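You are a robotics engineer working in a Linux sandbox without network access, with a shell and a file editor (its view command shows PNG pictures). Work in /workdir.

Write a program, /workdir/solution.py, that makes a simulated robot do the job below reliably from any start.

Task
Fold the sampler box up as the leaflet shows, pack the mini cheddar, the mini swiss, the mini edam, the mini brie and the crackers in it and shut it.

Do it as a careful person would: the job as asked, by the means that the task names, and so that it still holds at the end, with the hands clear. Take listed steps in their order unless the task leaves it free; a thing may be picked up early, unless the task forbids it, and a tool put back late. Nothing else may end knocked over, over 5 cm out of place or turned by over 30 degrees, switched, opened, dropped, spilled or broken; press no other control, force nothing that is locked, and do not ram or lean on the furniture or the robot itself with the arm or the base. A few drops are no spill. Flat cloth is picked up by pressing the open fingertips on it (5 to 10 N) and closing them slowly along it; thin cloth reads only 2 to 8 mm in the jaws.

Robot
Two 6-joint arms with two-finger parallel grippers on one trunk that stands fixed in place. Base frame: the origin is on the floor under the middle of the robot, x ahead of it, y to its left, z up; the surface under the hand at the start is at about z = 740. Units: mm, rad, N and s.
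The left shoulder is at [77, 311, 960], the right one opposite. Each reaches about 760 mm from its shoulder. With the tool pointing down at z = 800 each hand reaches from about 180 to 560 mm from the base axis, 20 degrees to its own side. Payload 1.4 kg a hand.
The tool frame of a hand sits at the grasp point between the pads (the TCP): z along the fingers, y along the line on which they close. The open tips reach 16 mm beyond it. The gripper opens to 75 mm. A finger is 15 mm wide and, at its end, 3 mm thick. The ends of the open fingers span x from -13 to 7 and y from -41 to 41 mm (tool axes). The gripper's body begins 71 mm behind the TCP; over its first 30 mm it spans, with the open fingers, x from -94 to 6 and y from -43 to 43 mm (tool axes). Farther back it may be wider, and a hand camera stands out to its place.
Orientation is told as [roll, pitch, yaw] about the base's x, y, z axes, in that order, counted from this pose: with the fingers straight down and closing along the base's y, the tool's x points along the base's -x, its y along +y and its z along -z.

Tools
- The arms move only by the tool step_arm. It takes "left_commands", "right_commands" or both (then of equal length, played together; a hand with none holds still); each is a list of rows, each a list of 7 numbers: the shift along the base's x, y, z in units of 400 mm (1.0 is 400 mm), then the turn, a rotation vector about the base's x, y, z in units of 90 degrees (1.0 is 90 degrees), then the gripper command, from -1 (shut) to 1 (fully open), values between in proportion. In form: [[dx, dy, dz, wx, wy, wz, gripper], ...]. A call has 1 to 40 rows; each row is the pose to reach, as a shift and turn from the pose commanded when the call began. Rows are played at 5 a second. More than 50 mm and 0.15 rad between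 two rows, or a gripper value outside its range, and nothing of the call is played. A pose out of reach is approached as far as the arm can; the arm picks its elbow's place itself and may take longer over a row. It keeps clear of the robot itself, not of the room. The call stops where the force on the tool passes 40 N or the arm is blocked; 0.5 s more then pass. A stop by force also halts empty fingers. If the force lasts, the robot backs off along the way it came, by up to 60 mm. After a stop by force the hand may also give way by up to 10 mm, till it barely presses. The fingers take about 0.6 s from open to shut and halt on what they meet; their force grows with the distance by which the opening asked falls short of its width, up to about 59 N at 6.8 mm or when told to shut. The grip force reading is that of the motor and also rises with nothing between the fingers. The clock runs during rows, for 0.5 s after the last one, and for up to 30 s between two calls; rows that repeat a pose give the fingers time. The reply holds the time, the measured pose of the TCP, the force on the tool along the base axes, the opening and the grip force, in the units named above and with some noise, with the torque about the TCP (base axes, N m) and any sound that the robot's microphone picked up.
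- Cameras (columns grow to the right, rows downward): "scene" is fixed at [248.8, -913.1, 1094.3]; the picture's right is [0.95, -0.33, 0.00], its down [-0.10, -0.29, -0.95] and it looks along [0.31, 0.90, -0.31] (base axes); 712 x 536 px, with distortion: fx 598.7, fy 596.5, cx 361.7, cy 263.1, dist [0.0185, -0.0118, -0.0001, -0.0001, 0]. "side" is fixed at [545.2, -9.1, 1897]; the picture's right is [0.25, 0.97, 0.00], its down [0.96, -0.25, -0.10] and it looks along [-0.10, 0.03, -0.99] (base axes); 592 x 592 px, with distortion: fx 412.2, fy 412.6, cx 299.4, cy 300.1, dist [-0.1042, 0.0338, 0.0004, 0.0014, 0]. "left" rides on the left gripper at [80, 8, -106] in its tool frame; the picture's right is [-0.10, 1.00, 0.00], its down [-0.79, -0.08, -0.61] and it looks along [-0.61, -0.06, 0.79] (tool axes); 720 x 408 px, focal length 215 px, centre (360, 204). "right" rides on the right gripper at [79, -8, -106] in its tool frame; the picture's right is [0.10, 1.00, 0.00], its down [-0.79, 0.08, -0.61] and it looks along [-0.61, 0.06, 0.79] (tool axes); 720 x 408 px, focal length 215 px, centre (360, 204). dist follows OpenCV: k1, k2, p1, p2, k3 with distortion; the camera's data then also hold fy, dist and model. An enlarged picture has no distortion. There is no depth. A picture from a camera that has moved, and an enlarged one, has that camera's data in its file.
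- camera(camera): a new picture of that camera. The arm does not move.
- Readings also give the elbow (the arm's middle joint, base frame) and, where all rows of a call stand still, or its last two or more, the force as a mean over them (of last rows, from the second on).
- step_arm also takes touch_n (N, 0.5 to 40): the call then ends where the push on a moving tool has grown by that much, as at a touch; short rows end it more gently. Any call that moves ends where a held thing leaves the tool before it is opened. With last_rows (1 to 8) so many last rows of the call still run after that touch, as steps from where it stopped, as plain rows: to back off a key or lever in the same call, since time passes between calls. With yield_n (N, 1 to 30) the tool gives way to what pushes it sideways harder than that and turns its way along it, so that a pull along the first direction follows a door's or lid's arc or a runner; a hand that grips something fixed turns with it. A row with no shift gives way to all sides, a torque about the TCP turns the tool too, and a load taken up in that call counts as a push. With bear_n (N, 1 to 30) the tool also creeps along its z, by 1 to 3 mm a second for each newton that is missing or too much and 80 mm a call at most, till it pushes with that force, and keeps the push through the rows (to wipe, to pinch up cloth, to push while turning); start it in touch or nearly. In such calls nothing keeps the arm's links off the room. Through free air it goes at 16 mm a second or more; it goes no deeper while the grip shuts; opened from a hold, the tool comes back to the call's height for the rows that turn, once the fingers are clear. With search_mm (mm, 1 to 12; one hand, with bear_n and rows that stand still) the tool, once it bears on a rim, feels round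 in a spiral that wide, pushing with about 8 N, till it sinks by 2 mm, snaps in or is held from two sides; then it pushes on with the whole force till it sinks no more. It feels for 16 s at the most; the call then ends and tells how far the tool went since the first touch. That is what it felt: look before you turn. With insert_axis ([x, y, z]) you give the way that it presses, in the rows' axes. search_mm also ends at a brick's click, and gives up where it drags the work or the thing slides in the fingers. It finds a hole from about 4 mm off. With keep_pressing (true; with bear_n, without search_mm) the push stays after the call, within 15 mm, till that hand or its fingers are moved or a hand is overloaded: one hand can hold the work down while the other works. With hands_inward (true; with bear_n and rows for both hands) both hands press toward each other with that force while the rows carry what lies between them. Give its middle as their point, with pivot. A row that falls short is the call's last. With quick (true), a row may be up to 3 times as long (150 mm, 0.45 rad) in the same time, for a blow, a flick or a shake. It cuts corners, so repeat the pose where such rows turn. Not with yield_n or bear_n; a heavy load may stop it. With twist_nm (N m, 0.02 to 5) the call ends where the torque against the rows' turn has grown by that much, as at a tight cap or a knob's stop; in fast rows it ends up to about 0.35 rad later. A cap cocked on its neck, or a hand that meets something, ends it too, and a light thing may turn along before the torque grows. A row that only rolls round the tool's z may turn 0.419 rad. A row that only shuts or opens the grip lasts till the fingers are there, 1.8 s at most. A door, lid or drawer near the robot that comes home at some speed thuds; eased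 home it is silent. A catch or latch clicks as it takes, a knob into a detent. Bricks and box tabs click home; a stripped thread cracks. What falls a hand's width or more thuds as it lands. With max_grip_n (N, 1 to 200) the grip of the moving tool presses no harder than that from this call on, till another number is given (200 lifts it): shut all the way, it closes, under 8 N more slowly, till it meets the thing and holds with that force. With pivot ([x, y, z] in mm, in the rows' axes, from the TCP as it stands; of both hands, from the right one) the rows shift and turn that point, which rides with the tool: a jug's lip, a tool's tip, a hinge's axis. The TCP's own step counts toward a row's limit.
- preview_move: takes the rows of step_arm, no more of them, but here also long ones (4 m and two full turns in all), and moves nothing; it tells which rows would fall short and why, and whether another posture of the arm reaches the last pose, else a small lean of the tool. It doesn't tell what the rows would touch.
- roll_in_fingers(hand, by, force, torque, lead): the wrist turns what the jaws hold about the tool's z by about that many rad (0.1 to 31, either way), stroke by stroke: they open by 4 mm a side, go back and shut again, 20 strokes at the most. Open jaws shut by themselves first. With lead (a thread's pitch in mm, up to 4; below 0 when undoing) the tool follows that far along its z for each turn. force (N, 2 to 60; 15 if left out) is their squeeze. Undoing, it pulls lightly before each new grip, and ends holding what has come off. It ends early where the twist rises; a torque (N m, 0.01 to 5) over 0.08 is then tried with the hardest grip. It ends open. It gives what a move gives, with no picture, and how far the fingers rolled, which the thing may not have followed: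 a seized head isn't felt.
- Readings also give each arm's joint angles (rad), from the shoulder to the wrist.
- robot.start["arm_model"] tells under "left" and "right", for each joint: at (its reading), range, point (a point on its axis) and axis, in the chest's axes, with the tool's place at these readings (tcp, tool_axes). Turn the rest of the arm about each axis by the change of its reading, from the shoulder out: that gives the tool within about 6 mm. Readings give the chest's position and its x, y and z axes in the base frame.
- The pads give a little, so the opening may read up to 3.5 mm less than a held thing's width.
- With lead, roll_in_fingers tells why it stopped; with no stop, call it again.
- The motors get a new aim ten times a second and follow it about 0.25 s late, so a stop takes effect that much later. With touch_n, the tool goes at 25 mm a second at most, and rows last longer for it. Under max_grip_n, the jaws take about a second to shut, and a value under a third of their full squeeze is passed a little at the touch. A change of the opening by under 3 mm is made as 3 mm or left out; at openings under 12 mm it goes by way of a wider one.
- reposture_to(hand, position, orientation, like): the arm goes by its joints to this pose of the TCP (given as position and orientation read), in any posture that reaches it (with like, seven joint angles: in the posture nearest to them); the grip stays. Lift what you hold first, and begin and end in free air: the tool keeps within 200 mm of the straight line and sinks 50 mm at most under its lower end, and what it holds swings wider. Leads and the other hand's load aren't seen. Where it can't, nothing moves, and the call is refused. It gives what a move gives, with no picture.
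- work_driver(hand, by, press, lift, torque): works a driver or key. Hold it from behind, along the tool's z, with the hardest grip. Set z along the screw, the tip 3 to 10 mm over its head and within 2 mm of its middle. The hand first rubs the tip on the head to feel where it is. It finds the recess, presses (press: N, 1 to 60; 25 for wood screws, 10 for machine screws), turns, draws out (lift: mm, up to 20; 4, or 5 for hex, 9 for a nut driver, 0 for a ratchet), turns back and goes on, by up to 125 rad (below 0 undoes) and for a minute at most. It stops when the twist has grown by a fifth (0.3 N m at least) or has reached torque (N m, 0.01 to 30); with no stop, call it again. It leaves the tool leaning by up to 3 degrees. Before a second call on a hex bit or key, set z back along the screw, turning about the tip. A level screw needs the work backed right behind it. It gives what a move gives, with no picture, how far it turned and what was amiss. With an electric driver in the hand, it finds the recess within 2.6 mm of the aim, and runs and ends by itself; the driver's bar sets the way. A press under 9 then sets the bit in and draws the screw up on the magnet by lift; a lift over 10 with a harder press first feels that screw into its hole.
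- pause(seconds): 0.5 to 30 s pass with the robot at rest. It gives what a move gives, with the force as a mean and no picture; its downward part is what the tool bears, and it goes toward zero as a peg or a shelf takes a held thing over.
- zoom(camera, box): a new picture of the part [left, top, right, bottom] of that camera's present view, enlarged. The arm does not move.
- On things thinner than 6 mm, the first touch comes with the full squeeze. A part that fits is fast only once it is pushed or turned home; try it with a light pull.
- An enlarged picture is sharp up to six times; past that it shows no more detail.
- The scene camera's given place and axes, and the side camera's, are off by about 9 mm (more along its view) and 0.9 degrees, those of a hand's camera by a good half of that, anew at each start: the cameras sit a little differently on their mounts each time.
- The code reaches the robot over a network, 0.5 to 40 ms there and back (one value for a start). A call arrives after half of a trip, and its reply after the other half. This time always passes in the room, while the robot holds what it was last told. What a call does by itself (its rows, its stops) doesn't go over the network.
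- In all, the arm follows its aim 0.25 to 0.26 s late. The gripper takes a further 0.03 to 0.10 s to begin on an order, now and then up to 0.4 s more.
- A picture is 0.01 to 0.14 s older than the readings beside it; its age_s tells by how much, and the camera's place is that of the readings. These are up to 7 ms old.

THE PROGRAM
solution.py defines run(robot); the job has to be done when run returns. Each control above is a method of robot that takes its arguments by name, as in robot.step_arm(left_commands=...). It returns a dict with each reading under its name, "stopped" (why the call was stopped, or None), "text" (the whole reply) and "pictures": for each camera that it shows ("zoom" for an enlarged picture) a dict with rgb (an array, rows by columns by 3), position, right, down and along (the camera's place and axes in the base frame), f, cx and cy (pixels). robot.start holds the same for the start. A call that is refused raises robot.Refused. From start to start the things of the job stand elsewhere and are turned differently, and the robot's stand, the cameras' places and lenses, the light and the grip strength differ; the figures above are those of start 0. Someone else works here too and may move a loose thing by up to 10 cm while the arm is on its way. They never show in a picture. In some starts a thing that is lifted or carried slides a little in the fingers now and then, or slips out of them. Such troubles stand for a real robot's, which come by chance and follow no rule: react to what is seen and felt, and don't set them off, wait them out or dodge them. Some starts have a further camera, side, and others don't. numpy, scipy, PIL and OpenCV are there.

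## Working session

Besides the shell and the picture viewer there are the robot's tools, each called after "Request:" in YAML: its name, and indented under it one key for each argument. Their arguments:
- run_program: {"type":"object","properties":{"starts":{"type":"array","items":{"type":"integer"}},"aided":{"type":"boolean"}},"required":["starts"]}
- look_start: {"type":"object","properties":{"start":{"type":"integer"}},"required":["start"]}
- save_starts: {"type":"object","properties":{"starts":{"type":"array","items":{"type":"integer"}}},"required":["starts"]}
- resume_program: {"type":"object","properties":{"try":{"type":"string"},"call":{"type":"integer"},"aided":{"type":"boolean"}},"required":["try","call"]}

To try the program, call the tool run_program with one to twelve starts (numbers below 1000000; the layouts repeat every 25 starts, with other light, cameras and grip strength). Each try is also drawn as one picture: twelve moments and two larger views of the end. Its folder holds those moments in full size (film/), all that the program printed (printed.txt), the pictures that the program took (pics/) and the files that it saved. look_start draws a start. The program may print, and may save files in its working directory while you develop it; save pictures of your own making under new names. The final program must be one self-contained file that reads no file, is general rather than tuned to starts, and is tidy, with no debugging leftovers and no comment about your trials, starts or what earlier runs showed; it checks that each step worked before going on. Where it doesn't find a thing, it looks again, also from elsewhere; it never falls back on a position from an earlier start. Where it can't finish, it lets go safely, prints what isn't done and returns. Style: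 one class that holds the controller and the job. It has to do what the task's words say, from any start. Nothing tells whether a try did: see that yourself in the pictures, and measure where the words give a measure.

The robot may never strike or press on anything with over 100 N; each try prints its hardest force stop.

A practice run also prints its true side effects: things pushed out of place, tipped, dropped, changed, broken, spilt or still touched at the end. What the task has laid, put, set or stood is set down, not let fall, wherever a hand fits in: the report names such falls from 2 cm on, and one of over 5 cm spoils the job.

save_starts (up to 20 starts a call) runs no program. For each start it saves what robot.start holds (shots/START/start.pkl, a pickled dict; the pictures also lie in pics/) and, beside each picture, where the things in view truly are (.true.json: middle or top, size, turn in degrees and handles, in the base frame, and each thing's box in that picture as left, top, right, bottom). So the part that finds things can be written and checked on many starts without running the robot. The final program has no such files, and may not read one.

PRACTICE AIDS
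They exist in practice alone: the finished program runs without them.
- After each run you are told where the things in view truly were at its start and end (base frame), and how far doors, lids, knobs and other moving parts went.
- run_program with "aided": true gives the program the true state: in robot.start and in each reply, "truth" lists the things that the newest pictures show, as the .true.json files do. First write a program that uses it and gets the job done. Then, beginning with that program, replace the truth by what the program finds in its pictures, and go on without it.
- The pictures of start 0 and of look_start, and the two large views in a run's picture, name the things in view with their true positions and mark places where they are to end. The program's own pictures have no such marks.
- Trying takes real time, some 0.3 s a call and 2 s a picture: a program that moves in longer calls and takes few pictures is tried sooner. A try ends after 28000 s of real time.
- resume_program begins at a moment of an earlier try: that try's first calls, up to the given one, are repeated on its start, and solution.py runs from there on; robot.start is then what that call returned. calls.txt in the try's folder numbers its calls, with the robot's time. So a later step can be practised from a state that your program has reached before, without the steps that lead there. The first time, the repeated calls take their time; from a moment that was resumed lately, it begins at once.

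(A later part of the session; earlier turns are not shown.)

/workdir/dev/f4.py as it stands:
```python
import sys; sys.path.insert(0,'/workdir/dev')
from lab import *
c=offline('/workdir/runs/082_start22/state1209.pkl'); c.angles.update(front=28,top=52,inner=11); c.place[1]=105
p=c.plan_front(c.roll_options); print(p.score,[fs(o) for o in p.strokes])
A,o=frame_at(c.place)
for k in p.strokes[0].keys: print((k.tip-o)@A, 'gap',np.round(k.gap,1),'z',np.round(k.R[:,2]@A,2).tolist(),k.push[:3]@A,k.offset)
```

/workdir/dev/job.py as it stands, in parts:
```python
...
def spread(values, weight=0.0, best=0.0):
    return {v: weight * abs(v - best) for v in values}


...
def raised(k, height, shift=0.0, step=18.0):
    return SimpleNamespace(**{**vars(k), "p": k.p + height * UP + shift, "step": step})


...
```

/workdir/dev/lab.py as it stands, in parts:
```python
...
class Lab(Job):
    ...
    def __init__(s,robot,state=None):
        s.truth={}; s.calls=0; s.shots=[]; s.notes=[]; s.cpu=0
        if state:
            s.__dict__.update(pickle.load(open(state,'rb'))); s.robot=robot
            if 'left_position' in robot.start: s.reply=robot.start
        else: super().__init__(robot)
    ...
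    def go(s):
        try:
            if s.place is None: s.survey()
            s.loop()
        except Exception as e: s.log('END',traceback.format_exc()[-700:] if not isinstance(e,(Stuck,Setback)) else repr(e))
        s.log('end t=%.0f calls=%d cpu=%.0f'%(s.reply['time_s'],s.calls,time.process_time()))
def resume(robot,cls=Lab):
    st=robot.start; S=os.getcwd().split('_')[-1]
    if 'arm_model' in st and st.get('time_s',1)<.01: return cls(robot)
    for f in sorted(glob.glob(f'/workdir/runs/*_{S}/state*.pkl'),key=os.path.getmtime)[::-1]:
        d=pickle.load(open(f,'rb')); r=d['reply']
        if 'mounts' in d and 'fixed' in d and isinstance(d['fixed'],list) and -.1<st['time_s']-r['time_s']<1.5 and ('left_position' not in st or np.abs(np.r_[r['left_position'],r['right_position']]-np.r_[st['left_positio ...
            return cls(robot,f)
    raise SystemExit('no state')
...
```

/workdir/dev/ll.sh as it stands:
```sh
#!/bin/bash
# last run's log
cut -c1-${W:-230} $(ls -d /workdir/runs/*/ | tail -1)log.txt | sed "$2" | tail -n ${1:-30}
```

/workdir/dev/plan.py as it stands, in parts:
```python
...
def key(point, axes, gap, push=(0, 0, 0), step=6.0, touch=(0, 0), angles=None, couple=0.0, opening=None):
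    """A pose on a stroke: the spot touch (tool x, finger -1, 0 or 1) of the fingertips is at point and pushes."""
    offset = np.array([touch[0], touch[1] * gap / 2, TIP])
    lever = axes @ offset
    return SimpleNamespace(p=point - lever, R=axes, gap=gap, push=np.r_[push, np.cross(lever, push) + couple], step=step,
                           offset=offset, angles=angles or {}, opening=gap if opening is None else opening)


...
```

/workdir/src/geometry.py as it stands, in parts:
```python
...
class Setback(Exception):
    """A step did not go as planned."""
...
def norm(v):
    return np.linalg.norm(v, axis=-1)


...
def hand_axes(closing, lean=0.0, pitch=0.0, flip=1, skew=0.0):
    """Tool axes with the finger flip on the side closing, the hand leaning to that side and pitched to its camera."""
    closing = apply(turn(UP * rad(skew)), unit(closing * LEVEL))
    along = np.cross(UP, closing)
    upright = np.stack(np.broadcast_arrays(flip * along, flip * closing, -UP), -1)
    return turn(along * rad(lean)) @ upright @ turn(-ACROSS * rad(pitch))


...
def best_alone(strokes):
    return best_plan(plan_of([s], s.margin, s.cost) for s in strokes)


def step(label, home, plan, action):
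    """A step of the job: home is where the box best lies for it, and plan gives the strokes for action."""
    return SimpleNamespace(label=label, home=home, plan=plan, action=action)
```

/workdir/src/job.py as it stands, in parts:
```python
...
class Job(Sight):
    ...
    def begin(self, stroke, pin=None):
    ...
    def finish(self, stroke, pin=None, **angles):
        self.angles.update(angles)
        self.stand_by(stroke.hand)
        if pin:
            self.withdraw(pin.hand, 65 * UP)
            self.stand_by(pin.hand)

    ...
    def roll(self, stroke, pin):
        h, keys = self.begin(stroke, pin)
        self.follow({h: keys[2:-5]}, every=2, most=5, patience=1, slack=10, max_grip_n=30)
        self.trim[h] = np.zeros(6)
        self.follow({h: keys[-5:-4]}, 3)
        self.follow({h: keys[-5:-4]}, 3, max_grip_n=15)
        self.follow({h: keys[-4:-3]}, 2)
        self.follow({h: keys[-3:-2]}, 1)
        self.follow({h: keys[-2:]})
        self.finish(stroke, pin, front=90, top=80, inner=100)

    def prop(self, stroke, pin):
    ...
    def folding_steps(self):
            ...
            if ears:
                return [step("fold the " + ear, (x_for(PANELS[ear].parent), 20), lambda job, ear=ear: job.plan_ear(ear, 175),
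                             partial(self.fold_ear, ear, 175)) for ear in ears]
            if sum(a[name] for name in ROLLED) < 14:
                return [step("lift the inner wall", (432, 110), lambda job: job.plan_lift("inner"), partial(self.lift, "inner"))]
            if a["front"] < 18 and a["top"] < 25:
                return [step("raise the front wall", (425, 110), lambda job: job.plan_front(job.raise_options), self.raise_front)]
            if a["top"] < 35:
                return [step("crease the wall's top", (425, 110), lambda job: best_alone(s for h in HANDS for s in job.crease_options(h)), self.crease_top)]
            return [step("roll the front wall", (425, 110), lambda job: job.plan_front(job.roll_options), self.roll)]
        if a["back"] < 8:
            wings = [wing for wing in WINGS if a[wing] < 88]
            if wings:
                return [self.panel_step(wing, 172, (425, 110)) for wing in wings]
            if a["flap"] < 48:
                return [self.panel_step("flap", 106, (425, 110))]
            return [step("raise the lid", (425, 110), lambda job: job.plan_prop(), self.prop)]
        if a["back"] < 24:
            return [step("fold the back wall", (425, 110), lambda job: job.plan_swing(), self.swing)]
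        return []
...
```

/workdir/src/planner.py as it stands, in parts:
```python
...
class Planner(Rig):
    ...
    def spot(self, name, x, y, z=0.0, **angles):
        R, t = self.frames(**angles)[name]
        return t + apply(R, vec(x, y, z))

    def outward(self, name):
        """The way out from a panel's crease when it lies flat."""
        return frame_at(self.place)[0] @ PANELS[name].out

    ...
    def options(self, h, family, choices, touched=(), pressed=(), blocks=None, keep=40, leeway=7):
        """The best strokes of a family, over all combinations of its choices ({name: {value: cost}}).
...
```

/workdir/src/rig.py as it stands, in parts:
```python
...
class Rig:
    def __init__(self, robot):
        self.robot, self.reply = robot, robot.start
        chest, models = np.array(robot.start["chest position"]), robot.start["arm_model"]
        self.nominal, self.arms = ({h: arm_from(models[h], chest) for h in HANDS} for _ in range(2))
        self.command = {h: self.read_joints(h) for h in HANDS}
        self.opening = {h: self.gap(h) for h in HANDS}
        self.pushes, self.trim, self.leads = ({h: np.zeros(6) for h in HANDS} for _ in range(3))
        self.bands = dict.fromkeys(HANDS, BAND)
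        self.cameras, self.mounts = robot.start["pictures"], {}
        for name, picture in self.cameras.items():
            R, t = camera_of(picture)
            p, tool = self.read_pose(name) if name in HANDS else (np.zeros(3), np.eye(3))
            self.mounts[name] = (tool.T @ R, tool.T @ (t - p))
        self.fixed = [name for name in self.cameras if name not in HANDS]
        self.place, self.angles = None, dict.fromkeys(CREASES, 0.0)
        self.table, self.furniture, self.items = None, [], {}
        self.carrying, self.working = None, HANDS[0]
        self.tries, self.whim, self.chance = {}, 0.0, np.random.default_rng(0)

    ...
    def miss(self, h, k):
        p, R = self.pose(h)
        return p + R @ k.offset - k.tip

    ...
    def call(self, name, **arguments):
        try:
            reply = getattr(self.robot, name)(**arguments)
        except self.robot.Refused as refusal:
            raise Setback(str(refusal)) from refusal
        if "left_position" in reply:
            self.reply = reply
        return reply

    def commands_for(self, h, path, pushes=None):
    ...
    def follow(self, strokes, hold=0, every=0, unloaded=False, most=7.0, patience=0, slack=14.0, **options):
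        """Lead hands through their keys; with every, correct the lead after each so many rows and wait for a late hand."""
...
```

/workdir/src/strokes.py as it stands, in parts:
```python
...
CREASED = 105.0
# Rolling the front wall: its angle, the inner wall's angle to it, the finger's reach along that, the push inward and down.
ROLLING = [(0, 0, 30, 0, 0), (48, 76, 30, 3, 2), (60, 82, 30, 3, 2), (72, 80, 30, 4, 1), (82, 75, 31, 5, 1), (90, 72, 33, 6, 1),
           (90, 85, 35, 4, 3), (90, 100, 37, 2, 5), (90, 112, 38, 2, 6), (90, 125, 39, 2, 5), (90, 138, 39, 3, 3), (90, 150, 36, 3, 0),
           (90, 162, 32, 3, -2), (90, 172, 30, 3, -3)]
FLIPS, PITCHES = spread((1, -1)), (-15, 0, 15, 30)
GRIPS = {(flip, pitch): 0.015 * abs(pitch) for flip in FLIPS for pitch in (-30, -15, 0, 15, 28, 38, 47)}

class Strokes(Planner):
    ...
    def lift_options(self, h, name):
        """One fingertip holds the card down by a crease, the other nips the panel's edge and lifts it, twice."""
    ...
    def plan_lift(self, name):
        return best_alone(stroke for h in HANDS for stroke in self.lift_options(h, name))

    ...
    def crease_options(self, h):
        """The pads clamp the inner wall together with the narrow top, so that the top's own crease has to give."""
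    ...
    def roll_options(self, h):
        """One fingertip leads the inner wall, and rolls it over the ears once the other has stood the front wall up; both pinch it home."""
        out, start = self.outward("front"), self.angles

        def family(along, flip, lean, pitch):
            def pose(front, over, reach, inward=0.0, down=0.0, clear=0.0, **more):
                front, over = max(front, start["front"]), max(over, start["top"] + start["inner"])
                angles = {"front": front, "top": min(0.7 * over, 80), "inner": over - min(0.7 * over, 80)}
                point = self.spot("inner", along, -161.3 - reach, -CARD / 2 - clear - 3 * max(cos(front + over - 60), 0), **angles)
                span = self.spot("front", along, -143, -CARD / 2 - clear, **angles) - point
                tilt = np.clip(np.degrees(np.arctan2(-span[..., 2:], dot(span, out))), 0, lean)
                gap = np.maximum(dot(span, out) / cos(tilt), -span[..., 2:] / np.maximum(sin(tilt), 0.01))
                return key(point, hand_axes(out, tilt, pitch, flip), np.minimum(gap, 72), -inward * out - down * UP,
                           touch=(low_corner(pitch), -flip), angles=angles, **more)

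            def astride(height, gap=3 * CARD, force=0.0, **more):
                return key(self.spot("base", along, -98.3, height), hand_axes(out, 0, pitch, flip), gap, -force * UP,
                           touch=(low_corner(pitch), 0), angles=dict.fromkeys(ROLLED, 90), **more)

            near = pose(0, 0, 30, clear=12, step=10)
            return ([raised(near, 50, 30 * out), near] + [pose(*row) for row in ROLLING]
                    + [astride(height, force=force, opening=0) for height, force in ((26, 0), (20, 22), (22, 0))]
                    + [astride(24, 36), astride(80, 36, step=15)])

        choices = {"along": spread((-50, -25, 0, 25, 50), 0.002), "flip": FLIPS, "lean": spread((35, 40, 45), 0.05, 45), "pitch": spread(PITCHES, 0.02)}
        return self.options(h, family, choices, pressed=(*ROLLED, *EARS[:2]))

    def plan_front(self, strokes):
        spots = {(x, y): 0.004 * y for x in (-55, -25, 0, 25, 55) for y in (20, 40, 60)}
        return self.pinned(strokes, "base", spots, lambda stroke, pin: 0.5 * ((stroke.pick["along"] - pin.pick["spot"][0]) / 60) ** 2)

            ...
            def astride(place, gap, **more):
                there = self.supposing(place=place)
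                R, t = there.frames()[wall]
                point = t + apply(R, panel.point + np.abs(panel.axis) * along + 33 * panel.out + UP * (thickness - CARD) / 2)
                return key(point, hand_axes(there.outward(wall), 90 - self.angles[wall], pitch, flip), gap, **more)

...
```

```bash
cd /workdir; dev/ll.sh 19 's/s[-+]=[0-9]* //g'
```

```text
     1248 want front=60 top=57 inner=25 | top=60 inner=17 front=62 fe+=88 fe-=87 box [-1.  0.  0.] miss [-0.  -0.   0.7] F [-2.7 -2.4 -0.6] gap 51.7/0
     1256 want front=72 top=56 inner=24 | top=66 inner=18 front=66 fe+=88 fe-=87 box [-1.  0.  0.] miss [-0.7 -1.1  2.3] F [ 0.1 -3.2  2.3] gap 44.6/1
     1260 want front=82 top=52 inner=22 | top=58 inner=18 front=81 fe+=88 fe-=89 box [-1.  0.  0.] miss [ 0.  -0.2  0.1] F [-3.3 -4.2 -0.1] gap 44.6/1
     1264 want front=90 top=50 inner=22 | top=55 inner=17 front=90 fe+=97 fe-=91 box [-1.  0.  0.] miss [0.5 0.  0.1] F [-1.9 -5.4  0.4] gap 44.8/2
     1268 want front=90 top=59 inner=26 | top=65 inner=23 front=90 fe+=98 fe-=90 box [-1.  0.  0.] miss [ 0.2  2.1 -1.5] F [ 1.7 -1.4  0.1] gap 47.7/0
     1274 want front=90 top=70 inner=30 | top=75 inner=27 front=90 fe+=98 fe-=90 box [-1.  0.  0.] miss [-0.2 -1.3 -0.1] F [ 2.7 -1.5  3.3] gap 44.6/0
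     1280 want front=90 top=78 inner=34 | inner=28 top=90 front=89 fe+=91 fe-=90 box [-1.  0.  0.] miss [-1.6  0.2 -4.3] F [ 1.8 -0.4 -0.6] gap 45.0/2
     1286 want front=90 top=80 inner=45 | top=91 inner=29 front=90 fe+=92 fe-=90 box [-1.  0.  0.] miss [-1.6  0.6  4.2] F [ 0.5 -0.1  4.1] gap 41.0/0
     1292 want front=90 top=80 inner=58 | top=98 inner=34 front=90 fe+=92 fe-=90 box [-1.  0.  0.] miss [-1.5  0.7  5.7] F [ 0.5 -0.7  7.1] gap 35.0/1
     1302 want front=90 top=80 inner=70 | inner=51 top=98 front=90 fe+=90 fe-=90 box [-1.  0.  0.] miss [-2.   0.8  2.5] F [ 0.7 -2.   6.9] gap 26.2/3 [1294 STOP row 2 (left hand): the held thing left the tool; the com
     1306 want front=90 top=80 inner=82 | top=97 inner=62 front=90 fe+=90 fe-=90 box [-1.  0.  0.] miss [-2.8  1.3  1.4] F [1.4 0.1 3.3] gap 19.9/15
     1310 want front=90 top=80 inner=92 | top=93 inner=68 front=89 fe+=90 fe-=90 box [-1.  0.  0.] miss [-2.4  3.1  1.1] F [0.9 0.4 3.1] gap 18.4/25
     1314 want front=90 top=90 inner=90 | top=92 inner=70 front=89 fe+=90 fe-=90 box [-1.  0.  0.] miss [-1.7  4.5 -0.4] F [-4.6  1.5 -0.4] gap 18.1/27
     1318 want front=90 top=90 inner=90 | top=92 inner=70 front=89 fe+=90 fe-=90 box [-1.  0.  0.] miss [-1.7  4.3 -0.4] F [-3.4  1.1 -0.4] gap 18.2/17
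     1322 want front=90 top=90 inner=90 | top=92 inner=71 front=89 fe+=90 fe-=90 box [-1.  0.  0.] miss [-0.4  4.4  6.1] F [-1.3 -0.4 29.2] gap 18.1/17
     1326 want front=90 top=90 inner=90 | top=91 inner=71 front=89 fe+=90 fe-=90 box [-1.  0.  0.] miss [-2.5  5.   3.7] F [-0.1  0.   6.8] gap 18.1/16
     1330 want front=90 top=90 inner=90 | top=90 front=88 inner=59 fe+=90 fe-=90 box [-1.  0.  0.] miss [-2.6  3.8  1.3] F [-1.6  1.7  2.9] gap 36.3/1
     1334 want front=90 top=90 inner=90 | inner=39 top=56 front=52 fe+=88 fe-=87 box [-1.  0.  0.] miss [ 1.4  3.3 -5.2] F [ 0.8 -0.4 -0.8] gap 36.1/0
end t=936 calls=1342 cpu=2
```

```bash
cd /workdir; python - <<'E'
p='src/strokes.py'; s=open(p).read()
a=s.index("# Rolling the front wall"); b=s.index("FLIPS, PITCHES")
s=s[:a]+'''# Rolling the front wall: its angle, the inner wall's angle to it, the finger's reach along that, the push inward and down,
# and how far the hand may lean inward. Righting the hand at the end lifts the tabs along the floor.
ROLLING = [(0, 0, 30, 0, 0, 0), (48, 76, 30, 3, 2, 0), (60, 82, 30, 3, 2, 0), (72, 80, 30, 4, 1, 0), (82, 75, 31, 5, 1, 0),
           (90, 72, 33, 6, 1, 0), (90, 85, 35, 4, 3, 0), (90, 100, 37, 2, 5, 0), (90, 112, 38, 2, 6, 0), (90, 125, 39, 2, 6, 10),
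           (90, 138, 40, 3, 5, 18), (90, 150, 40, 3, 3, 20), (90, 160, 39, 3, 0, 14), (90, 170, 37, 3, 0, 6)]
'''+s[b:]
s=s.replace("inward=0.0, down=0.0, clear=0.0, **more):\n                front, over","inward=0.0, down=0.0, dip=0.0, clear=0.0, **more):\n                front, over")
s=s.replace('''                span = self.spot("front", along, -143, -CARD / 2 - clear, **angles) - point
                tilt = np.clip(np.degrees(np.arctan2(-span[..., 2:], dot(span, out))), 0, lean)
                gap = np.maximum(dot(span, out) / cos(tilt), -span[..., 2:] / np.maximum(sin(tilt), 0.01))
                return key(point, hand_axes(out, tilt, pitch, flip), np.minimum(gap, 72), -inward * out - down * UP,
''','''                span, rim = (self.spot("front", along, y, -CARD / 2 - clear, **angles) - point for y in (-143, -154.7))
                tilt = np.clip(np.degrees(np.arctan2(-span[..., 2:], dot(span, out))), -dip, lean)
                R = hand_axes(out, tilt, pitch, flip)
                gap = np.max([dot(span, out) / cos(tilt), -span[..., 2:] / np.maximum(sin(tilt), 0.01), flip * dot(rim, R[..., 1])], 0)
                return key(point, R, np.minimum(gap, 72), -inward * out - down * UP,
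''')
s=s.replace("((26, 0), (20, 22), (22, 0))]\n                    + [astride(24, 36)","((21, 0), (15, 22), (17, 0))]\n                    + [astride(20, 36)")
open(p,'w').write(s)
p='src/job.py'; s=open(p).read()
s=s.replace("slack=10, max_grip_n=30)","slack=10, max_grip_n=40)")
open(p,'w').write(s)
E
python dev/f4.py | sed -n '1p;10,30p'
```

```text
4.072899811018073 ['l2.2 alo=0,fli=1,lea=45,pit=0', 'r1.6 spo=[_0_60],hea=48,pit=0']
[  0.  -61.2  62.5] gap 46.3 z [0.0, 0.42, -0.91] [ 0.  4. -3.] [  0.2 -23.1  15. ]
[  0.  -58.7  51.9] gap 45.3 z [0.0, 0.2, -0.98] [ 0.  2. -5.] [  0.2 -22.7  15. ]
[ -0.  -59.3  43.1] gap 43.8 z [0.0, 0.0, -1.0] [ 0.  2. -6.] [  0.2 -21.9  15. ]
[ -0.  -62.3  34.6] gap 43.7 z [0.0, -0.17, -0.98] [ 0.  2. -6.] [  0.2 -21.8  15. ]
[  0.  -67.2  27. ] gap 42.6 z [-0.0, -0.31, -0.95] [ 0.  3. -5.] [  0.2 -21.3  15. ]
[  0.  -73.8  21.9] gap 38.7 z [0.0, -0.34, -0.94] [ 0.  3. -3.] [  0.2 -19.4  15. ]
[ -0.  -80.4  19.6] gap 30.5 z [-0.0, -0.24, -0.97] [0. 3. 0.] [  0.2 -15.3  15. ]
[  0.  -87.2  19.6] gap 19.5 z [0.0, -0.1, -0.99] [0. 3. 0.] [ 0.2 -9.7 15. ]
[  0.  -98.3  22.5] gap 9.0 z [0.0, 0.0, -1.0] [0. 0. 0.] [ 0.2  0.  15. ]
[  0.  -98.3  16.5] gap 9.0 z [0.0, 0.0, -1.0] [  0.   0. -22.] [ 0.2  0.  15. ]
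[  0.  -98.3  18.5] gap 9.0 z [0.0, 0.0, -1.0] [0. 0. 0.] [ 0.2  0.  15. ]
[  0.  -98.3  21.5] gap 36 z [0.0, 0.0, -1.0] [0. 0. 0.] [ 0.2  0.  15. ]
[  0.  -98.3  81.5] gap 36 z [0.0, 0.0, -1.0] [0. 0. 0.] [ 0.2  0.  15. ]
```

Request:
resume_program:
  try: "082_start22"
  call: 1209
  aided: true

```text
start 22: the program ran to its end; ended at 929 s after 107 calls; force stops 0; side effects: none; picture: runs/086_start22/film.png
truly, at the start (base frame, mm): sampler box middle [417.0, -21.0, 741.0], turned 174.0 degrees; mini cheddar middle [511.0, 260.0, 751.0], turned 85.0 degrees; sampler box inside top [417.0, -23.0, 743.0], turned 174.0 degrees; mini swiss middle [404.0, -555.0, 751.0], turned -16.0 degrees; mini edam middle [383.0, 271.0, 751.0], turned -17.0 degrees; mini brie middle [673.0, 206.0, 751.0], turned -32.0 degrees; crackers middle [508.0, -542.0, 751.0], turned 56.0 degrees; sampler box right front ear middle [307.0, 118.0, 741.0], turned to -0.0 degrees (shut 90.0, open 0.0); sampler box right side middle [294.0, -9.0, 741.0], turned to 0.0 degrees (shut 90.0, open 0.0); sampler box front wall middle [430.0, 107.0, 741.0], turned to -0.0 degrees (shut 90.0, open 0.0); sampler box wall top middle [432.0, 136.0, 741.0], turned to -0.0 degrees (shut 90.0, open 0.0); sampler box inner wall middle [435.0, 166.0, 741.0], turned to 0.0 degrees (shut 90.0, open 0.0); sampler box lid flap middle [380.0, -389.0, 741.0], turned to 0.0 degrees (shut 90.0, open 0.0); sampler box right back ear middle [282.0, -136.0, 741.0], turned to 0.0 degrees (shut 90.0, open 0.0); sampler box left front ear middle [552.0, 94.0, 741.0], turned to -0.0 degrees (shut 90.0, open 0.0); sampler box left side middle [539.0, -33.0, 741.0], turned to 0.0 degrees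 (shut 90.0, open 0.0)
truly, at the end (base frame, mm): sampler box middle [432.0, 107.0, 741.0], turned -179.0 degrees; mini cheddar middle [530.0, 455.0, 751.0], turned 108.0 degrees; sampler box inside top [432.0, 105.0, 743.0], turned -179.0 degrees; mini swiss middle [404.0, -555.0, 751.0], turned -16.0 degrees; mini edam middle [411.0, 414.0, 751.0], turned -73.0 degrees; mini brie middle [673.0, 206.0, 751.0], turned -32.0 degrees; crackers middle [508.0, -542.0, 751.0], turned 56.0 degrees; sampler box inner wall middle [430.0, 225.0, 812.0], turned to 16.7 degrees (shut 90.0, open 0.0); sampler box wall top middle [430.0, 240.0, 786.0], turned to 54.3 degrees (shut 90.0, open 0.0); sampler box right front ear middle [361.0, 205.0, 770.0], turned to 87.7 degrees (shut 90.0, open 0.0); sampler box lid flap middle [437.0, -263.0, 741.0], turned to -0.0 degrees (shut 90.0, open 0.0); sampler box front wall middle [430.0, 225.0, 762.0], turned to 51.5 degrees (shut 90.0, open 0.0); sampler box right lid wing middle [322.0, -150.0, 742.0], turned to 0.0 degrees (shut 90.0, open 0.0); sampler box left front ear middle [498.0, 207.0, 769.0], turned to 87.0 degrees (shut 90.0, open 0.0); sampler box right side middle [333.0, 105.0, 768.0], turned to 85.2 degrees (shut 90.0, open 0.0); sampler box lid middle [435.0, -145.0, 742.0], turned to -0.0 degrees (shut 90.0, open 0.0)
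truly, parts that move: sampler box right front ear turns from 90 (shut) to 0 (open) degrees: -0 at the start, -0 to 97.9 on the way, 87.7 at the end; sampler box right side turns from 90 (shut) to 0 (open) degrees: 0 at the start, 0 to 90.3 on the way, 85.2 at the end; sampler box front wall turns from 90 (shut) to 0 (open) degrees: -0 at the start, -0 to 90.5 on the way, 51.5 at the end; sampler box wall top turns from 90 (shut) to 0 (open) degrees: -0 at the start, -0 to 96.7 on the way, 54.3 at the end; sampler box inner wall turns from 90 (shut) to 0 (open) degrees: 0 at the start, 0 to 36.8 on the way, 16.7 at the end; sampler box lid flap turns from 90 (shut) to 0 (open) degrees: 0 at the start, 0 to 0 on the way, -0 at the end; sampler box right back ear turns from 90 (shut) to 0 (open) degrees: 0 at the start, 0 to 86.4 on the way, 86.4 at the end; sampler box left front ear turns from 90 (shut) to 0 (open) degrees: -0 at the start, -0 to 92.6 on the way, 87 at the end
Setback: the hand is held off its way
```

```bash
cd /workdir; dev/ll.sh 15 's/s[-+]=[0-9]* //g'
```

```text
@1209 t=874 roll the front wall 4.1 l2.2 alo=0,fli=1,lea=45,pit=0 | r1.6 spo=[_0_60],hea=48,pit=0
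     1240 want front=28 top=44 inner=19 | inner=11 top=52 front=28 fe+=88 fe-=87 box [-1.  0.  0.] miss [ 0.1  0.1 -0.3] F [-0.2 -0.9 -0.6] gap 60.6/0
     1248 want front=48 top=53 inner=23 | top=56 inner=15 front=54 fe+=88 fe-=87 box [-1.  0.  0.] miss [ 1.5  2.1 -2.6] F [-2.3 -2.5 -0.4] gap 60.6/0
     1254 want front=60 top=57 inner=25 | top=61 inner=17 front=62 fe+=88 fe-=87 box [-1.  0.  0.] miss [-1.1  0.3  0.2] F [-1.7 -3.2  0. ] gap 51.7/0
     1262 want front=72 top=56 inner=24 | top=66 inner=19 front=66 fe+=88 fe-=87 box [-1.  0.  0.] miss [-1.7 -1.6  2.3] F [-2.3 -4.1 -0.4] gap 44.6/1
     1268 want front=82 top=52 inner=22 | top=57 inner=18 front=81 fe+=88 fe-=89 box [-1.  0.  0.] miss [-1.4 -0.2  0.9] F [-2.8 -4.5  2.2] gap 44.6/0
     1272 want front=90 top=50 inner=22 | top=55 inner=17 front=90 fe+=97 fe-=91 box [-1.  0.  0.] miss [-1.1 -0.   0.8] F [-2.  -5.   0.2] gap 44.8/1
     1276 want front=90 top=59 inner=26 | top=65 inner=23 front=90 fe+=98 fe-=90 box [-1.  0.  0.] miss [-0.2  1.9 -1.3] F [ 1.  -2.5  0.4] gap 47.7/0
     1282 want front=90 top=70 inner=30 | top=78 inner=27 front=90 fe+=97 fe-=90 box [-1.  0.  0.] miss [-0.6 -0.7 -1.3] F [ 4.  -1.2  3.5] gap 44.6/0
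     1288 want front=90 top=78 inner=34 | inner=27 top=89 front=90 fe+=92 fe-=90 box [-1.  0.  0.] miss [-0.7  0.6 -3.9] F [1.  0.7 0. ] gap 44.8/1
     1292 want front=90 top=80 inner=45 | inner=29 top=93 front=90 fe+=93 fe-=93 box [-1.  0.  0.] miss [-1.4  1.9  1.9] F [ 3.  -1.8  3.2] gap 44.6/1
     1298 want front=90 top=80 inner=58 | top=96 inner=35 front=90 fe+=92 fe-=92 box [-1.  0.  0.] miss [-1.3  2.9  4.3] F [ 3.7 -2.6  4. ] gap 42.0/1
     1302 want front=90 top=80 inner=70 | top=96 inner=37 front=90 fe+=92 fe-=92 box [-1.  0.  0.] miss [-1.5  6.5 10.4] F [ 0.6 -0.   6.6] gap 39.5/4
   SETBACK 1302 Setback('the hand is held off its way') ['attempt', 'attempt', 'roll', 'follow', 'follow']
end t=929 calls=1316 cpu=2
```

```bash
cd /workdir; python - <<'E'
p='src/strokes.py'; s=open(p).read()
a=s.index("           (90, 72, 33, 6, 1, 0)"); b=s.index("FLIPS, PITCHES")
s=s[:a]+'''           (90, 72, 33, 6, 1, 0), (90, 85, 35, 4, 3, 0), (90, 100, 37, 2, 5, 0), (90, 112, 38, 2, 6, 0), (90, 125, 40, 2, 6, 0),
           (90, 137, 44, 3, 7, 0), (90, 147, 49, 3, 7, 0), (90, 155, 53, 3, 5, 0), (90, 164, 51, 3, 0, 0), (90, 172, 49, 3, -2, 0)]
'''+s[b:]
s=s.replace("((21, 0), (15, 22), (17, 0))]\n                    + [astride(20, 36)","((8, 0), (5, 12), (8, 0))]\n                    + [astride(10, 36)")
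open(p,'w').write(s)
p='src/job.py'; s=open(p).read()
s=s.replace("slack=10, max_grip_n=40)","slack=12, max_grip_n=55)")
open(p,'w').write(s)
E
python dev/f4.py | sed -n '1p;12,30p'
```

```text
2.64 ['l0.7 alo=25,fli=1,lea=45,pit=0', 'r1.2 spo=[25_40],hea=48,pit=0']
[ 25.  -59.3  43.1] gap 43.8 z [0.0, 0.0, -1.0] [ 0.  2. -6.] [  0.2 -21.9  15. ]
[ 25.  -61.5  34. ] gap 41.6 z [0.0, 0.0, -1.0] [ 0.  2. -6.] [  0.2 -20.8  15. ]
[ 25.  -64.   24.6] gap 39.1 z [0.0, 0.0, -1.0] [ 0.  3. -7.] [  0.2 -19.6  15. ]
[ 25.  -67.2  15.5] gap 35.9 z [0.0, 0.0, -1.0] [ 0.  3. -7.] [  0.2 -18.   15. ]
[ 25.  -71.3   8.3] gap 31.8 z [0.0, 0.0, -1.0] [ 0.  3. -5.] [  0.2 -15.9  15. ]
[ 25.  -79.6   7.1] gap 23.5 z [0.0, 0.0, -1.0] [0. 3. 0.] [  0.2 -11.7  15. ]
[ 25.  -86.8   7.4] gap 16.3 z [0.0, 0.0, -1.0] [0. 3. 2.] [ 0.2 -8.2 15. ]
[ 25.  -98.3   9.5] gap 9.0 z [0.0, 0.0, -1.0] [0. 0. 0.] [ 0.2  0.  15. ]
[ 25.  -98.3   6.5] gap 9.0 z [0.0, 0.0, -1.0] [  0.   0. -12.] [ 0.2  0.  15. ]
[ 25.  -98.3   9.5] gap 9.0 z [0.0, 0.0, -1.0] [0. 0. 0.] [ 0.2  0.  15. ]
[ 25.  -98.3  11.5] gap 36 z [0.0, 0.0, -1.0] [0. 0. 0.] [ 0.2  0.  15. ]
[ 25.  -98.3  81.5] gap 36 z [0.0, 0.0, -1.0] [0. 0. 0.] [ 0.2  0.  15. ]
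```

Request:
resume_program:
  try: "082_start22"
  call: 1209
  aided: true

```text
start 22: the program ran to its end; ended at 981 s after 183 calls; force stops 0; side effects: none; picture: runs/087_start22/film.png
truly, at the start (base frame, mm): sampler box middle [417.0, -21.0, 741.0], turned 174.0 degrees; mini cheddar middle [511.0, 260.0, 751.0], turned 85.0 degrees; sampler box inside top [417.0, -23.0, 743.0], turned 174.0 degrees; mini swiss middle [404.0, -555.0, 751.0], turned -16.0 degrees; mini edam middle [383.0, 271.0, 751.0], turned -17.0 degrees; mini brie middle [673.0, 206.0, 751.0], turned -32.0 degrees; crackers middle [508.0, -542.0, 751.0], turned 56.0 degrees; sampler box right front ear middle [307.0, 118.0, 741.0], turned to -0.0 degrees (shut 90.0, open 0.0); sampler box right side middle [294.0, -9.0, 741.0], turned to 0.0 degrees (shut 90.0, open 0.0); sampler box front wall middle [430.0, 107.0, 741.0], turned to -0.0 degrees (shut 90.0, open 0.0); sampler box wall top middle [432.0, 136.0, 741.0], turned to -0.0 degrees (shut 90.0, open 0.0); sampler box inner wall middle [435.0, 166.0, 741.0], turned to 0.0 degrees (shut 90.0, open 0.0); sampler box lid flap middle [380.0, -389.0, 741.0], turned to 0.0 degrees (shut 90.0, open 0.0); sampler box right back ear middle [282.0, -136.0, 741.0], turned to 0.0 degrees (shut 90.0, open 0.0); sampler box left front ear middle [552.0, 94.0, 741.0], turned to -0.0 degrees (shut 90.0, open 0.0); sampler box left side middle [539.0, -33.0, 741.0], turned to 0.0 degrees (shut 90.0, open 0.0)
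truly, at the end (base frame, mm): sampler box middle [413.0, 113.0, 742.0], turned -180.0 degrees; mini cheddar middle [530.0, 455.0, 751.0], turned 108.0 degrees; sampler box inside top [413.0, 111.0, 743.0], turned -180.0 degrees; mini swiss middle [404.0, -555.0, 751.0], turned -16.0 degrees; mini edam middle [411.0, 414.0, 751.0], turned -73.0 degrees; mini brie middle [673.0, 206.0, 751.0], turned -32.0 degrees; crackers middle [508.0, -542.0, 751.0], turned 56.0 degrees; sampler box right front ear middle [344.0, 211.0, 769.0], turned to 89.6 degrees (shut 90.0, open 0.0); sampler box wall top middle [412.0, 211.0, 795.0], turned to 76.8 degrees (shut 90.0, open 0.0); sampler box lid flap middle [416.0, -257.0, 741.0], turned to 0.0 degrees (shut 90.0, open 0.0); sampler box front wall middle [412.0, 214.0, 768.0], turned to 89.6 degrees (shut 90.0, open 0.0); sampler box inner wall middle [412.0, 207.0, 770.0], turned to 102.3 degrees (shut 90.0, open 0.0); sampler box left front ear middle [480.0, 211.0, 769.0], turned to 89.6 degrees (shut 90.0, open 0.0); sampler box right lid wing middle [302.0, -143.0, 742.0], turned to 0.0 degrees (shut 90.0, open 0.0); sampler box right side middle [316.0, 112.0, 768.0], turned to 88.6 degrees (shut 90.0, open 0.0); sampler box lid middle [415.0, -139.0, 742.0], turned to -0.0 degrees (shut 90.0, open 0.0)
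truly, parts that move: sampler box right front ear turns from 90 (shut) to 0 (open) degrees: -0 at the start, -0 to 98 on the way, 89.6 at the end; sampler box right side turns from 90 (shut) to 0 (open) degrees: 0 at the start, 0 to 90.3 on the way, 88.6 at the end; sampler box front wall turns from 90 (shut) to 0 (open) degrees: -0 at the start, -0 to 90.5 on the way, 89.6 at the end; sampler box wall top turns from 90 (shut) to 0 (open) degrees: -0 at the start, -0 to 98 on the way, 76.8 at the end; sampler box inner wall turns from 90 (shut) to 0 (open) degrees: 0 at the start, 0 to 109.1 on the way, 102.3 at the end; sampler box lid flap turns from 90 (shut) to 0 (open) degrees: 0 at the start, 0 to 0 on the way, 0 at the end; sampler box right back ear turns from 90 (shut) to 0 (open) degrees: 0 at the start, 0 to 86.4 on the way, 86.4 at the end; sampler box left front ear turns from 90 (shut) to 0 (open) degrees: -0 at the start, -0 to 90.9 on the way, 89.6 at the end
```

```bash
cd /workdir; dev/ll.sh 15 's/s[-+]=[0-9]* //g'
```

```text
     1326 want front=90 top=70 inner=30 | top=74 inner=27 front=90 fe+=98 fe-=90 box [0. 0. 0.] miss [-1.1 -1.3  0.6] F [ 2.9 -2.   3.5] gap 47.1/0
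     1332 want front=90 top=78 inner=34 | inner=28 top=90 front=90 fe+=93 fe-=90 box [0. 0. 0.] miss [-0.4  0.8 -5. ] F [ 0.5  0.3 -1.4] gap 44.5/2
     1336 want front=90 top=80 inner=45 | inner=30 top=92 front=90 fe+=93 fe-=90 box [0. 0. 0.] miss [-1.   0.4  3.6] F [-1.1 -0.8  4.8] gap 41.4/0
     1340 want front=90 top=80 inner=57 | inner=36 top=98 front=90 fe+=92 fe-=90 box [0. 0. 0.] miss [-0.6  0.8  3.3] F [-0.8 -0.6  7. ] gap 38.8/1
     1344 want front=90 top=80 inner=67 | inner=47 front=90 top=98 fe+=92 fe-=90 box [0. 0. 0.] miss [-0.7  0.8  4.2] F [ 0.3 -1.1  6.8] gap 35.1/2
     1348 want front=90 top=80 inner=75 | inner=57 front=90 top=98 fe+=91 fe-=90 box [0. 0. 0.] miss [-0.7  0.   2.3] F [ 1.2 -0.9  5.5] gap 30.6/2
     1356 want front=90 top=80 inner=84 | inner=81 front=89 top=84 fe+=90 fe-=90 box [0. 0. 0.] miss [-1.  -0.1  3.8] F [ 0.5 -2.   5.1] gap 22.0/3 [1350 STOP row 1 (left hand): the held thing left the tool; the comman
     1360 want front=90 top=80 inner=92 | inner=89 front=89 top=79 fe+=90 fe-=90 box [0. 0. 0.] miss [-1.1  2.1  3.3] F [-0.5 -2.8  5. ] gap 18.6/24
     1364 want front=90 top=90 inner=90 | front=90 inner=109 top=71 fe+=90 fe-=90 box [0. 0. 0.] miss [-0.7  1.   0.5] F [-4.9 -0.6  1.7] gap 8.4/46
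     1368 want front=90 top=90 inner=90 | front=90 inner=109 top=71 fe+=90 fe-=90 box [0. 0. 0.] miss [-0.6  1.3  0.5] F [-3.   0.2  0.2] gap 8.9/19
     1372 want front=90 top=90 inner=90 | front=90 inner=108 top=73 fe+=90 fe-=90 box [0. 0. 0.] miss [-0.9  0.5  3.9] F [-2.1  0.6 19.9] gap 8.9/20
     1376 want front=90 top=90 inner=90 | front=90 inner=107 top=73 fe+=90 fe-=90 box [0. 0. 0.] miss [-0.8  1.6  0.4] F [ 2.6 -0.4  3.6] gap 8.9/19
     1380 want front=90 top=90 inner=90 | front=90 inner=104 top=75 fe+=90 fe-=90 box [0. 0. 0.] miss [ 0.9  0.5 -2.6] F [-1.8  0.3 -0.4] gap 35.9/0
     1384 want front=90 top=90 inner=90 | top=76 inner=103 front=90 fe+=90 fe-=90 box [0. 0. 0.] miss [-0.   1.  -3.6] F [-0.6 -0.6 -0.2] gap 35.9/0
end t=981 calls=1392 cpu=15
```

```bash
cd /workdir; grep -c heard runs/087_start22/log.txt; grep -n "^@\|->\|SETB" runs/087_start22/log.txt | cut -c1-200
python - <<'E'
p='src/strokes.py'; s=open(p).read()
a=s.index("# Rolling the front wall"); b=s.index("FLIPS, PITCHES")
s=s[:a]+'''# Rolling the front wall: its angle, the inner wall's angle to it, the finger's reach along that, the push inward and down.
# At the end the tabs scrape along the floor, so the fingers go down to them.
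ROLLING = [(0, 0, 30, 0, 0), (48, 76, 30, 3, 2), (60, 82, 30, 3, 2), (72, 80, 30, 4, 1), (82, 75, 31, 5, 1), (90, 72, 33, 6, 1),
           (90, 85, 35, 4, 3), (90, 100, 37, 2, 5), (90, 112, 38, 2, 5), (90, 125, 40, 2, 6), (90, 137, 44, 3, 7), (90, 147, 49, 3, 7),
           (90, 155, 53, 3, 5), (90, 164, 51, 3, 0), (90, 172, 49, 3, -2)]
'''+s[b:]
s=s.replace("inward=0.0, down=0.0, dip=0.0, clear=0.0, **more):\n                front, over","inward=0.0, down=0.0, clear=0.0, **more):\n                front, over")
s=s.replace('''                span, rim = (self.spot("front", along, y, -CARD / 2 - clear, **angles) - point for y in (-143, -154.7))
                tilt = np.clip(np.degrees(np.arctan2(-span[..., 2:], dot(span, out))), -dip, lean)
                R = hand_axes(out, tilt, pitch, flip)
                gap = np.max([dot(span, out) / cos(tilt), -span[..., 2:] / np.maximum(sin(tilt), 0.01), flip * dot(rim, R[..., 1])], 0)
                return key(point, R, np.minimum(gap, 72), -inward * out - down * UP,
''','''                span = self.spot("front", along, -143, -CARD / 2 - clear, **angles) - point
                tilt = np.clip(np.degrees(np.arctan2(-span[..., 2:], dot(span, out))), 0, lean)
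                gap = np.maximum(dot(span, out) / cos(tilt), -span[..., 2:] / np.maximum(sin(tilt), 0.01))
                return key(point, hand_axes(out, tilt, pitch, flip), np.minimum(gap, 72), -inward * out - down * UP,
''')
s=s.replace("return self.options(h, family, choices, pressed=(*ROLLED, *EARS[:2]))",'return self.options(h, family, choices, ("base",), (*ROLLED, *EARS[:2]))')
s=s.replace('''    def plan_front(self, strokes):''','''    def press_options(self, h):
        """The fingertips, set across the rolled wall's top, press its tabs home."""
        def family(along, flip, skew):
            point, R = self.spot("base", along, -95.0, 56), hand_axes(self.outward("side+"), flip=flip, skew=skew)
            on = key(point, R, 20, step=4)
            return [raised(on, 55), raised(on, 8), *(key(point, R, 20, -force * UP) for force in (4, 11, 18, 25, 31)), on, raised(on, 55)]

        choices = {"along": spread((-40, 0, 40), 0.003), "flip": FLIPS, "skew": spread((-12, 0, 12), 0.03)}
        return self.options(h, family, choices, pressed=(*ROLLED, *EARS[:2]))

    def plan_alone(self, strokes):
        return best_alone(stroke for h in HANDS for stroke in strokes(h))

    def plan_front(self, strokes):''')
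s=s.replace('''        return best_alone(stroke for h in HANDS for stroke in self.lift_options(h, name))''','''        return self.plan_alone(lambda h: self.lift_options(h, name))''')
open(p,'w').write(s)
p='src/job.py'; s=open(p).read()
s=s.replace("lambda job: best_alone(s for h in HANDS for s in job.crease_options(h))","lambda job: job.plan_alone(job.crease_options)")
s=s.replace('''        self.finish(stroke, pin, front=90, top=80, inner=100)
''','''        self.finish(stroke, pin, front=90, top=78, inner=102)

    def press_tabs(self, stroke):
        h, keys = self.begin(stroke)
        for k in keys[2:-2]:
            self.follow({h: [k]}, 2)
            if norm(self.miss(h, k)) > 8:
                raise Setback("the fingers are off the wall's top")
            if self.clicked:
                break
        self.follow({h: keys[-2:]})
        self.finish(stroke)
''')
s=s.replace('''        if a["back"] < 8:
''','''        if not self.clicked and self.tries.get("press the tabs home", 0) < 3:
            return [step("press the tabs home", (425, 110), lambda job: job.plan_alone(job.press_options), self.press_tabs)]
        if a["back"] < 8:
''')
open(p,'w').write(s)
p='src/rig.py'; s=open(p).read()
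s=s.replace("self.carrying, self.working = None, HANDS[0]","self.carrying, self.working, self.clicked = None, HANDS[0], False")
s=s.replace('''        if "left_position" in reply:
            self.reply = reply
''','''        if "left_position" in reply:
            self.reply = reply
        self.clicked |= bool(re.search("heard.*click", reply["text"]))
''')
open(p,'w').write(s)
p='dev/lab.py'; s=open(p).read()
s=s.replace("s.truth={}; s.calls=0;","s.clicked=False; s.truth={}; s.calls=0;")
open(p,'w').write(s)
E
ls runs/087_start22/*.pkl
cat > solution.py <<'E'
import sys
sys.path.insert(0,'/workdir/dev')
from lab import *
def run(robot):
    c=resume(robot,Watch); c.watch=('press_tabs',); c.around=lambda s:s.spot('base',0,-100,40); c.names=ROLLED; n=c.calls; c.chunk=1
    c.go()
E
```

```text
0
1:   -> (428,105,181) off [-1. -9.  0.] front=28 top=52 inner=11 s+=83 fe+=88 be+=87 s-=84 fe-=87 be-=97 
2:@1209 t=874 make way to roll the front wall 4.8 l3.9 alo=40,fli=-1,pit=0
3:   -> (409,110,191) off [-2.4 -0.4  0.9] front=28 top=52 inner=11 s+=83 fe+=88 be+=87 s-=84 fe-=87 be-=97 
4:@1236 t=896 make way to roll the front wall 4.8 l3.4 alo=40,fli=-1,pit=0
5:   -> (410,111,180) off [-1.4  0.6 -0.1] front=28 top=52 inner=11 s+=83 fe+=87 be+=87 s-=84 fe-=87 be-=97 
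6:@1263 t=918 roll the front wall 2.7 l0.7 alo=0,fli=1,lea=45,pit=0 | r1.6 spo=[_0_40],hea=48,pit=0
runs/087_start22/moves.pkl
runs/087_start22/obs.pkl
runs/087_start22/state1209.pkl
runs/087_start22/state1236.pkl
runs/087_start22/state1263.pkl
runs/087_start22/state1392.pkl
```

Request:
resume_program:
  try: "087_start22"
  call: 1392
  aided: true

```text
start 22: the program ran to its end; ended at 1240 s after 306 calls; force stops 0; side effects: none; picture: runs/088_start22/film.png
truly, at the start (base frame, mm): sampler box middle [417.0, -21.0, 741.0], turned 174.0 degrees; mini cheddar middle [511.0, 260.0, 751.0], turned 85.0 degrees; sampler box inside top [417.0, -23.0, 743.0], turned 174.0 degrees; mini swiss middle [404.0, -555.0, 751.0], turned -16.0 degrees; mini edam middle [383.0, 271.0, 751.0], turned -17.0 degrees; mini brie middle [673.0, 206.0, 751.0], turned -32.0 degrees; crackers middle [508.0, -542.0, 751.0], turned 56.0 degrees; sampler box right front ear middle [307.0, 118.0, 741.0], turned to -0.0 degrees (shut 90.0, open 0.0); sampler box right side middle [294.0, -9.0, 741.0], turned to 0.0 degrees (shut 90.0, open 0.0); sampler box front wall middle [430.0, 107.0, 741.0], turned to -0.0 degrees (shut 90.0, open 0.0); sampler box wall top middle [432.0, 136.0, 741.0], turned to -0.0 degrees (shut 90.0, open 0.0); sampler box inner wall middle [435.0, 166.0, 741.0], turned to 0.0 degrees (shut 90.0, open 0.0); sampler box lid flap middle [380.0, -389.0, 741.0], turned to 0.0 degrees (shut 90.0, open 0.0); sampler box right back ear middle [282.0, -136.0, 741.0], turned to 0.0 degrees (shut 90.0, open 0.0); sampler box left front ear middle [552.0, 94.0, 741.0], turned to -0.0 degrees (shut 90.0, open 0.0); sampler box left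 side middle [539.0, -33.0, 741.0], turned to 0.0 degrees (shut 90.0, open 0.0)
truly, at the end (base frame, mm): sampler box middle [429.0, 113.0, 742.0], turned 179.0 degrees; mini cheddar middle [530.0, 455.0, 751.0], turned 108.0 degrees; sampler box inside top [429.0, 112.0, 743.0], turned 179.0 degrees; mini swiss middle [404.0, -555.0, 751.0], turned -16.0 degrees; mini edam middle [411.0, 414.0, 751.0], turned -73.0 degrees; mini brie middle [673.0, 206.0, 751.0], turned -32.0 degrees; crackers middle [508.0, -542.0, 751.0], turned 56.0 degrees; sampler box right front ear middle [363.0, 213.0, 769.0], turned to 89.6 degrees (shut 90.0, open 0.0); sampler box lid flap middle [422.0, -256.0, 742.0], turned to 0.1 degrees (shut 90.0, open 0.0); sampler box wall top middle [431.0, 212.0, 795.0], turned to 81.0 degrees (shut 90.0, open 0.0); sampler box front wall middle [431.0, 215.0, 768.0], turned to 89.5 degrees (shut 90.0, open 0.0); sampler box inner wall middle [431.0, 208.0, 769.0], turned to 98.1 degrees (shut 90.0, open 0.0); sampler box right lid wing middle [311.0, -139.0, 742.0], turned to 1.0 degrees (shut 90.0, open 0.0); sampler box left front ear middle [499.0, 210.0, 769.0], turned to 89.6 degrees (shut 90.0, open 0.0); sampler box right side middle [332.0, 115.0, 768.0], turned to 88.8 degrees (shut 90.0, open 0.0); sampler box lid middle [424.0, -138.0, 741.0], turned to 0.0 degrees (shut 90.0, open 0.0)
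truly, parts that move: sampler box right front ear turns from 90 (shut) to 0 (open) degrees: -0 at the start, -0 to 98 on the way, 89.6 at the end; sampler box right side turns from 90 (shut) to 0 (open) degrees: 0 at the start, 0 to 90.3 on the way, 88.8 at the end; sampler box front wall turns from 90 (shut) to 0 (open) degrees: -0 at the start, -0 to 90.5 on the way, 89.5 at the end; sampler box wall top turns from 90 (shut) to 0 (open) degrees: -0 at the start, -0 to 98 on the way, 81 at the end; sampler box inner wall turns from 90 (shut) to 0 (open) degrees: 0 at the start, 0 to 109.1 on the way, 98.1 at the end; sampler box lid flap turns from 90 (shut) to 0 (open) degrees: 0 at the start, 0 to 0.1 on the way, 0.1 at the end; sampler box right back ear turns from 90 (shut) to 0 (open) degrees: 0 at the start, 0 to 86.4 on the way, 86.3 at the end; sampler box left front ear turns from 90 (shut) to 0 (open) degrees: -0 at the start, -0 to 90.9 on the way, 89.6 at the end
Setback: the hand is held off its way
Setback: the hand is held off its way
Setback: the hand is held off its way
Setback: the hand is held off its way
```

```bash
cd /workdir; W=260 dev/ll.sh 70 's/\(s[-+]\|[fb]e[-+]\)=[0-9]* //g; s/front=90 top=[0-9]* inner=1[0-9]* //'
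```

```text
   -> (410,111,180) off [0. 0. 0.] 
@1392 t=981 press the tabs home 4.8 l2.9 alo=0,fli=1,ske=0
     1415 want  | top=81 inner=98 front=90 box [0. 0. 0.] miss [ 1.5 -0.4  1.4] F [-0.5 -0.4  8.4] gap 21.1/0 [1413 heard: click, click]
     1419 want  | top=81 inner=98 front=90 box [0. 0. 0.] miss [1.9 0.3 1.3] F [ 0.4 -0.7  6. ] gap 20.9/0
     1423 want  | top=81 inner=98 front=90 box [0. 0. 0.] miss [-3.4  0.4 -0.6] F [-0.1  0.7 -1.5] gap 21.1/0
   -> (410,111,180) off [0. 0. 0.] front=90 top=81 inner=98 
@1425 t=1000 lift the wing- 2.8 r2.5 alo=289,fli=1,pit=0
   -> (409,110,179) off [-1. -1. -1.] front=90 top=81 inner=98 w-=22 
@1476 t=1046 make way to fold the wing- 4.8 l4.4 alo=0,fli=1,pit=0
   -> (426,112,180) off [ 0.6  1.6 -0.1] front=90 top=81 inner=98 w-=22 
@1501 t=1063 fold the wing- 2.7 r1.0 alo=289,fli=1,ske=0,lea=5,pit=0 | l1.7 spo=[_55_251],hea=288,pit=-15
   SETBACK 1534 Setback('the hand is held off its way') ['attempt', 'attempt', 'fold', 'follow', 'follow']
   -> (426,112,180) off [0. 0. 0.] front=90 top=81 inner=98 w-=22 
@1548 t=1108 fold the wing- 2.4 r1.0 alo=266,fli=1,ske=0,lea=5,pit=0 | l2.3 spo=[_55_216],hea=288,pit=-15
   SETBACK 1583 Setback('the hand is held off its way') ['attempt', 'attempt', 'fold', 'follow', 'follow']
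   -> (426,111,180) off [-0. -1.  0.] front=90 top=81 inner=98 w-=22 
@1597 t=1152 fold the wing- 1.9 r1.0 alo=266,fli=1,ske=0,lea=5,pit=0 | l2.3 spo=[_55_216],hea=288,pit=-15
   SETBACK 1632 Setback('the hand is held off its way') ['attempt', 'attempt', 'fold', 'follow', 'follow']
   -> (427,111,179) off [ 1. -0. -1.] front=90 top=81 inner=98 w-=22 
@1646 t=1196 fold the wing- 2.0 r1.0 alo=289,fli=1,ske=0,lea=5,pit=0 | l1.7 spo=[_55_251],hea=288,pit=-15
   SETBACK 1679 Setback('the hand is held off its way') ['attempt', 'attempt', 'fold', 'follow', 'follow']
   -> (426,111,179) off [-1.  0.  0.] front=90 top=81 inner=98 w-=22 
@1693 t=1240 fold the wing- 2.1 r1.0 alo=220,fli=1,ske=0,lea=5,pit=0 | l1.2 spo=[_55_181],hea=48,pit=30
END Stuck('fold the wing-')
end t=1240 calls=1698 cpu=13
```

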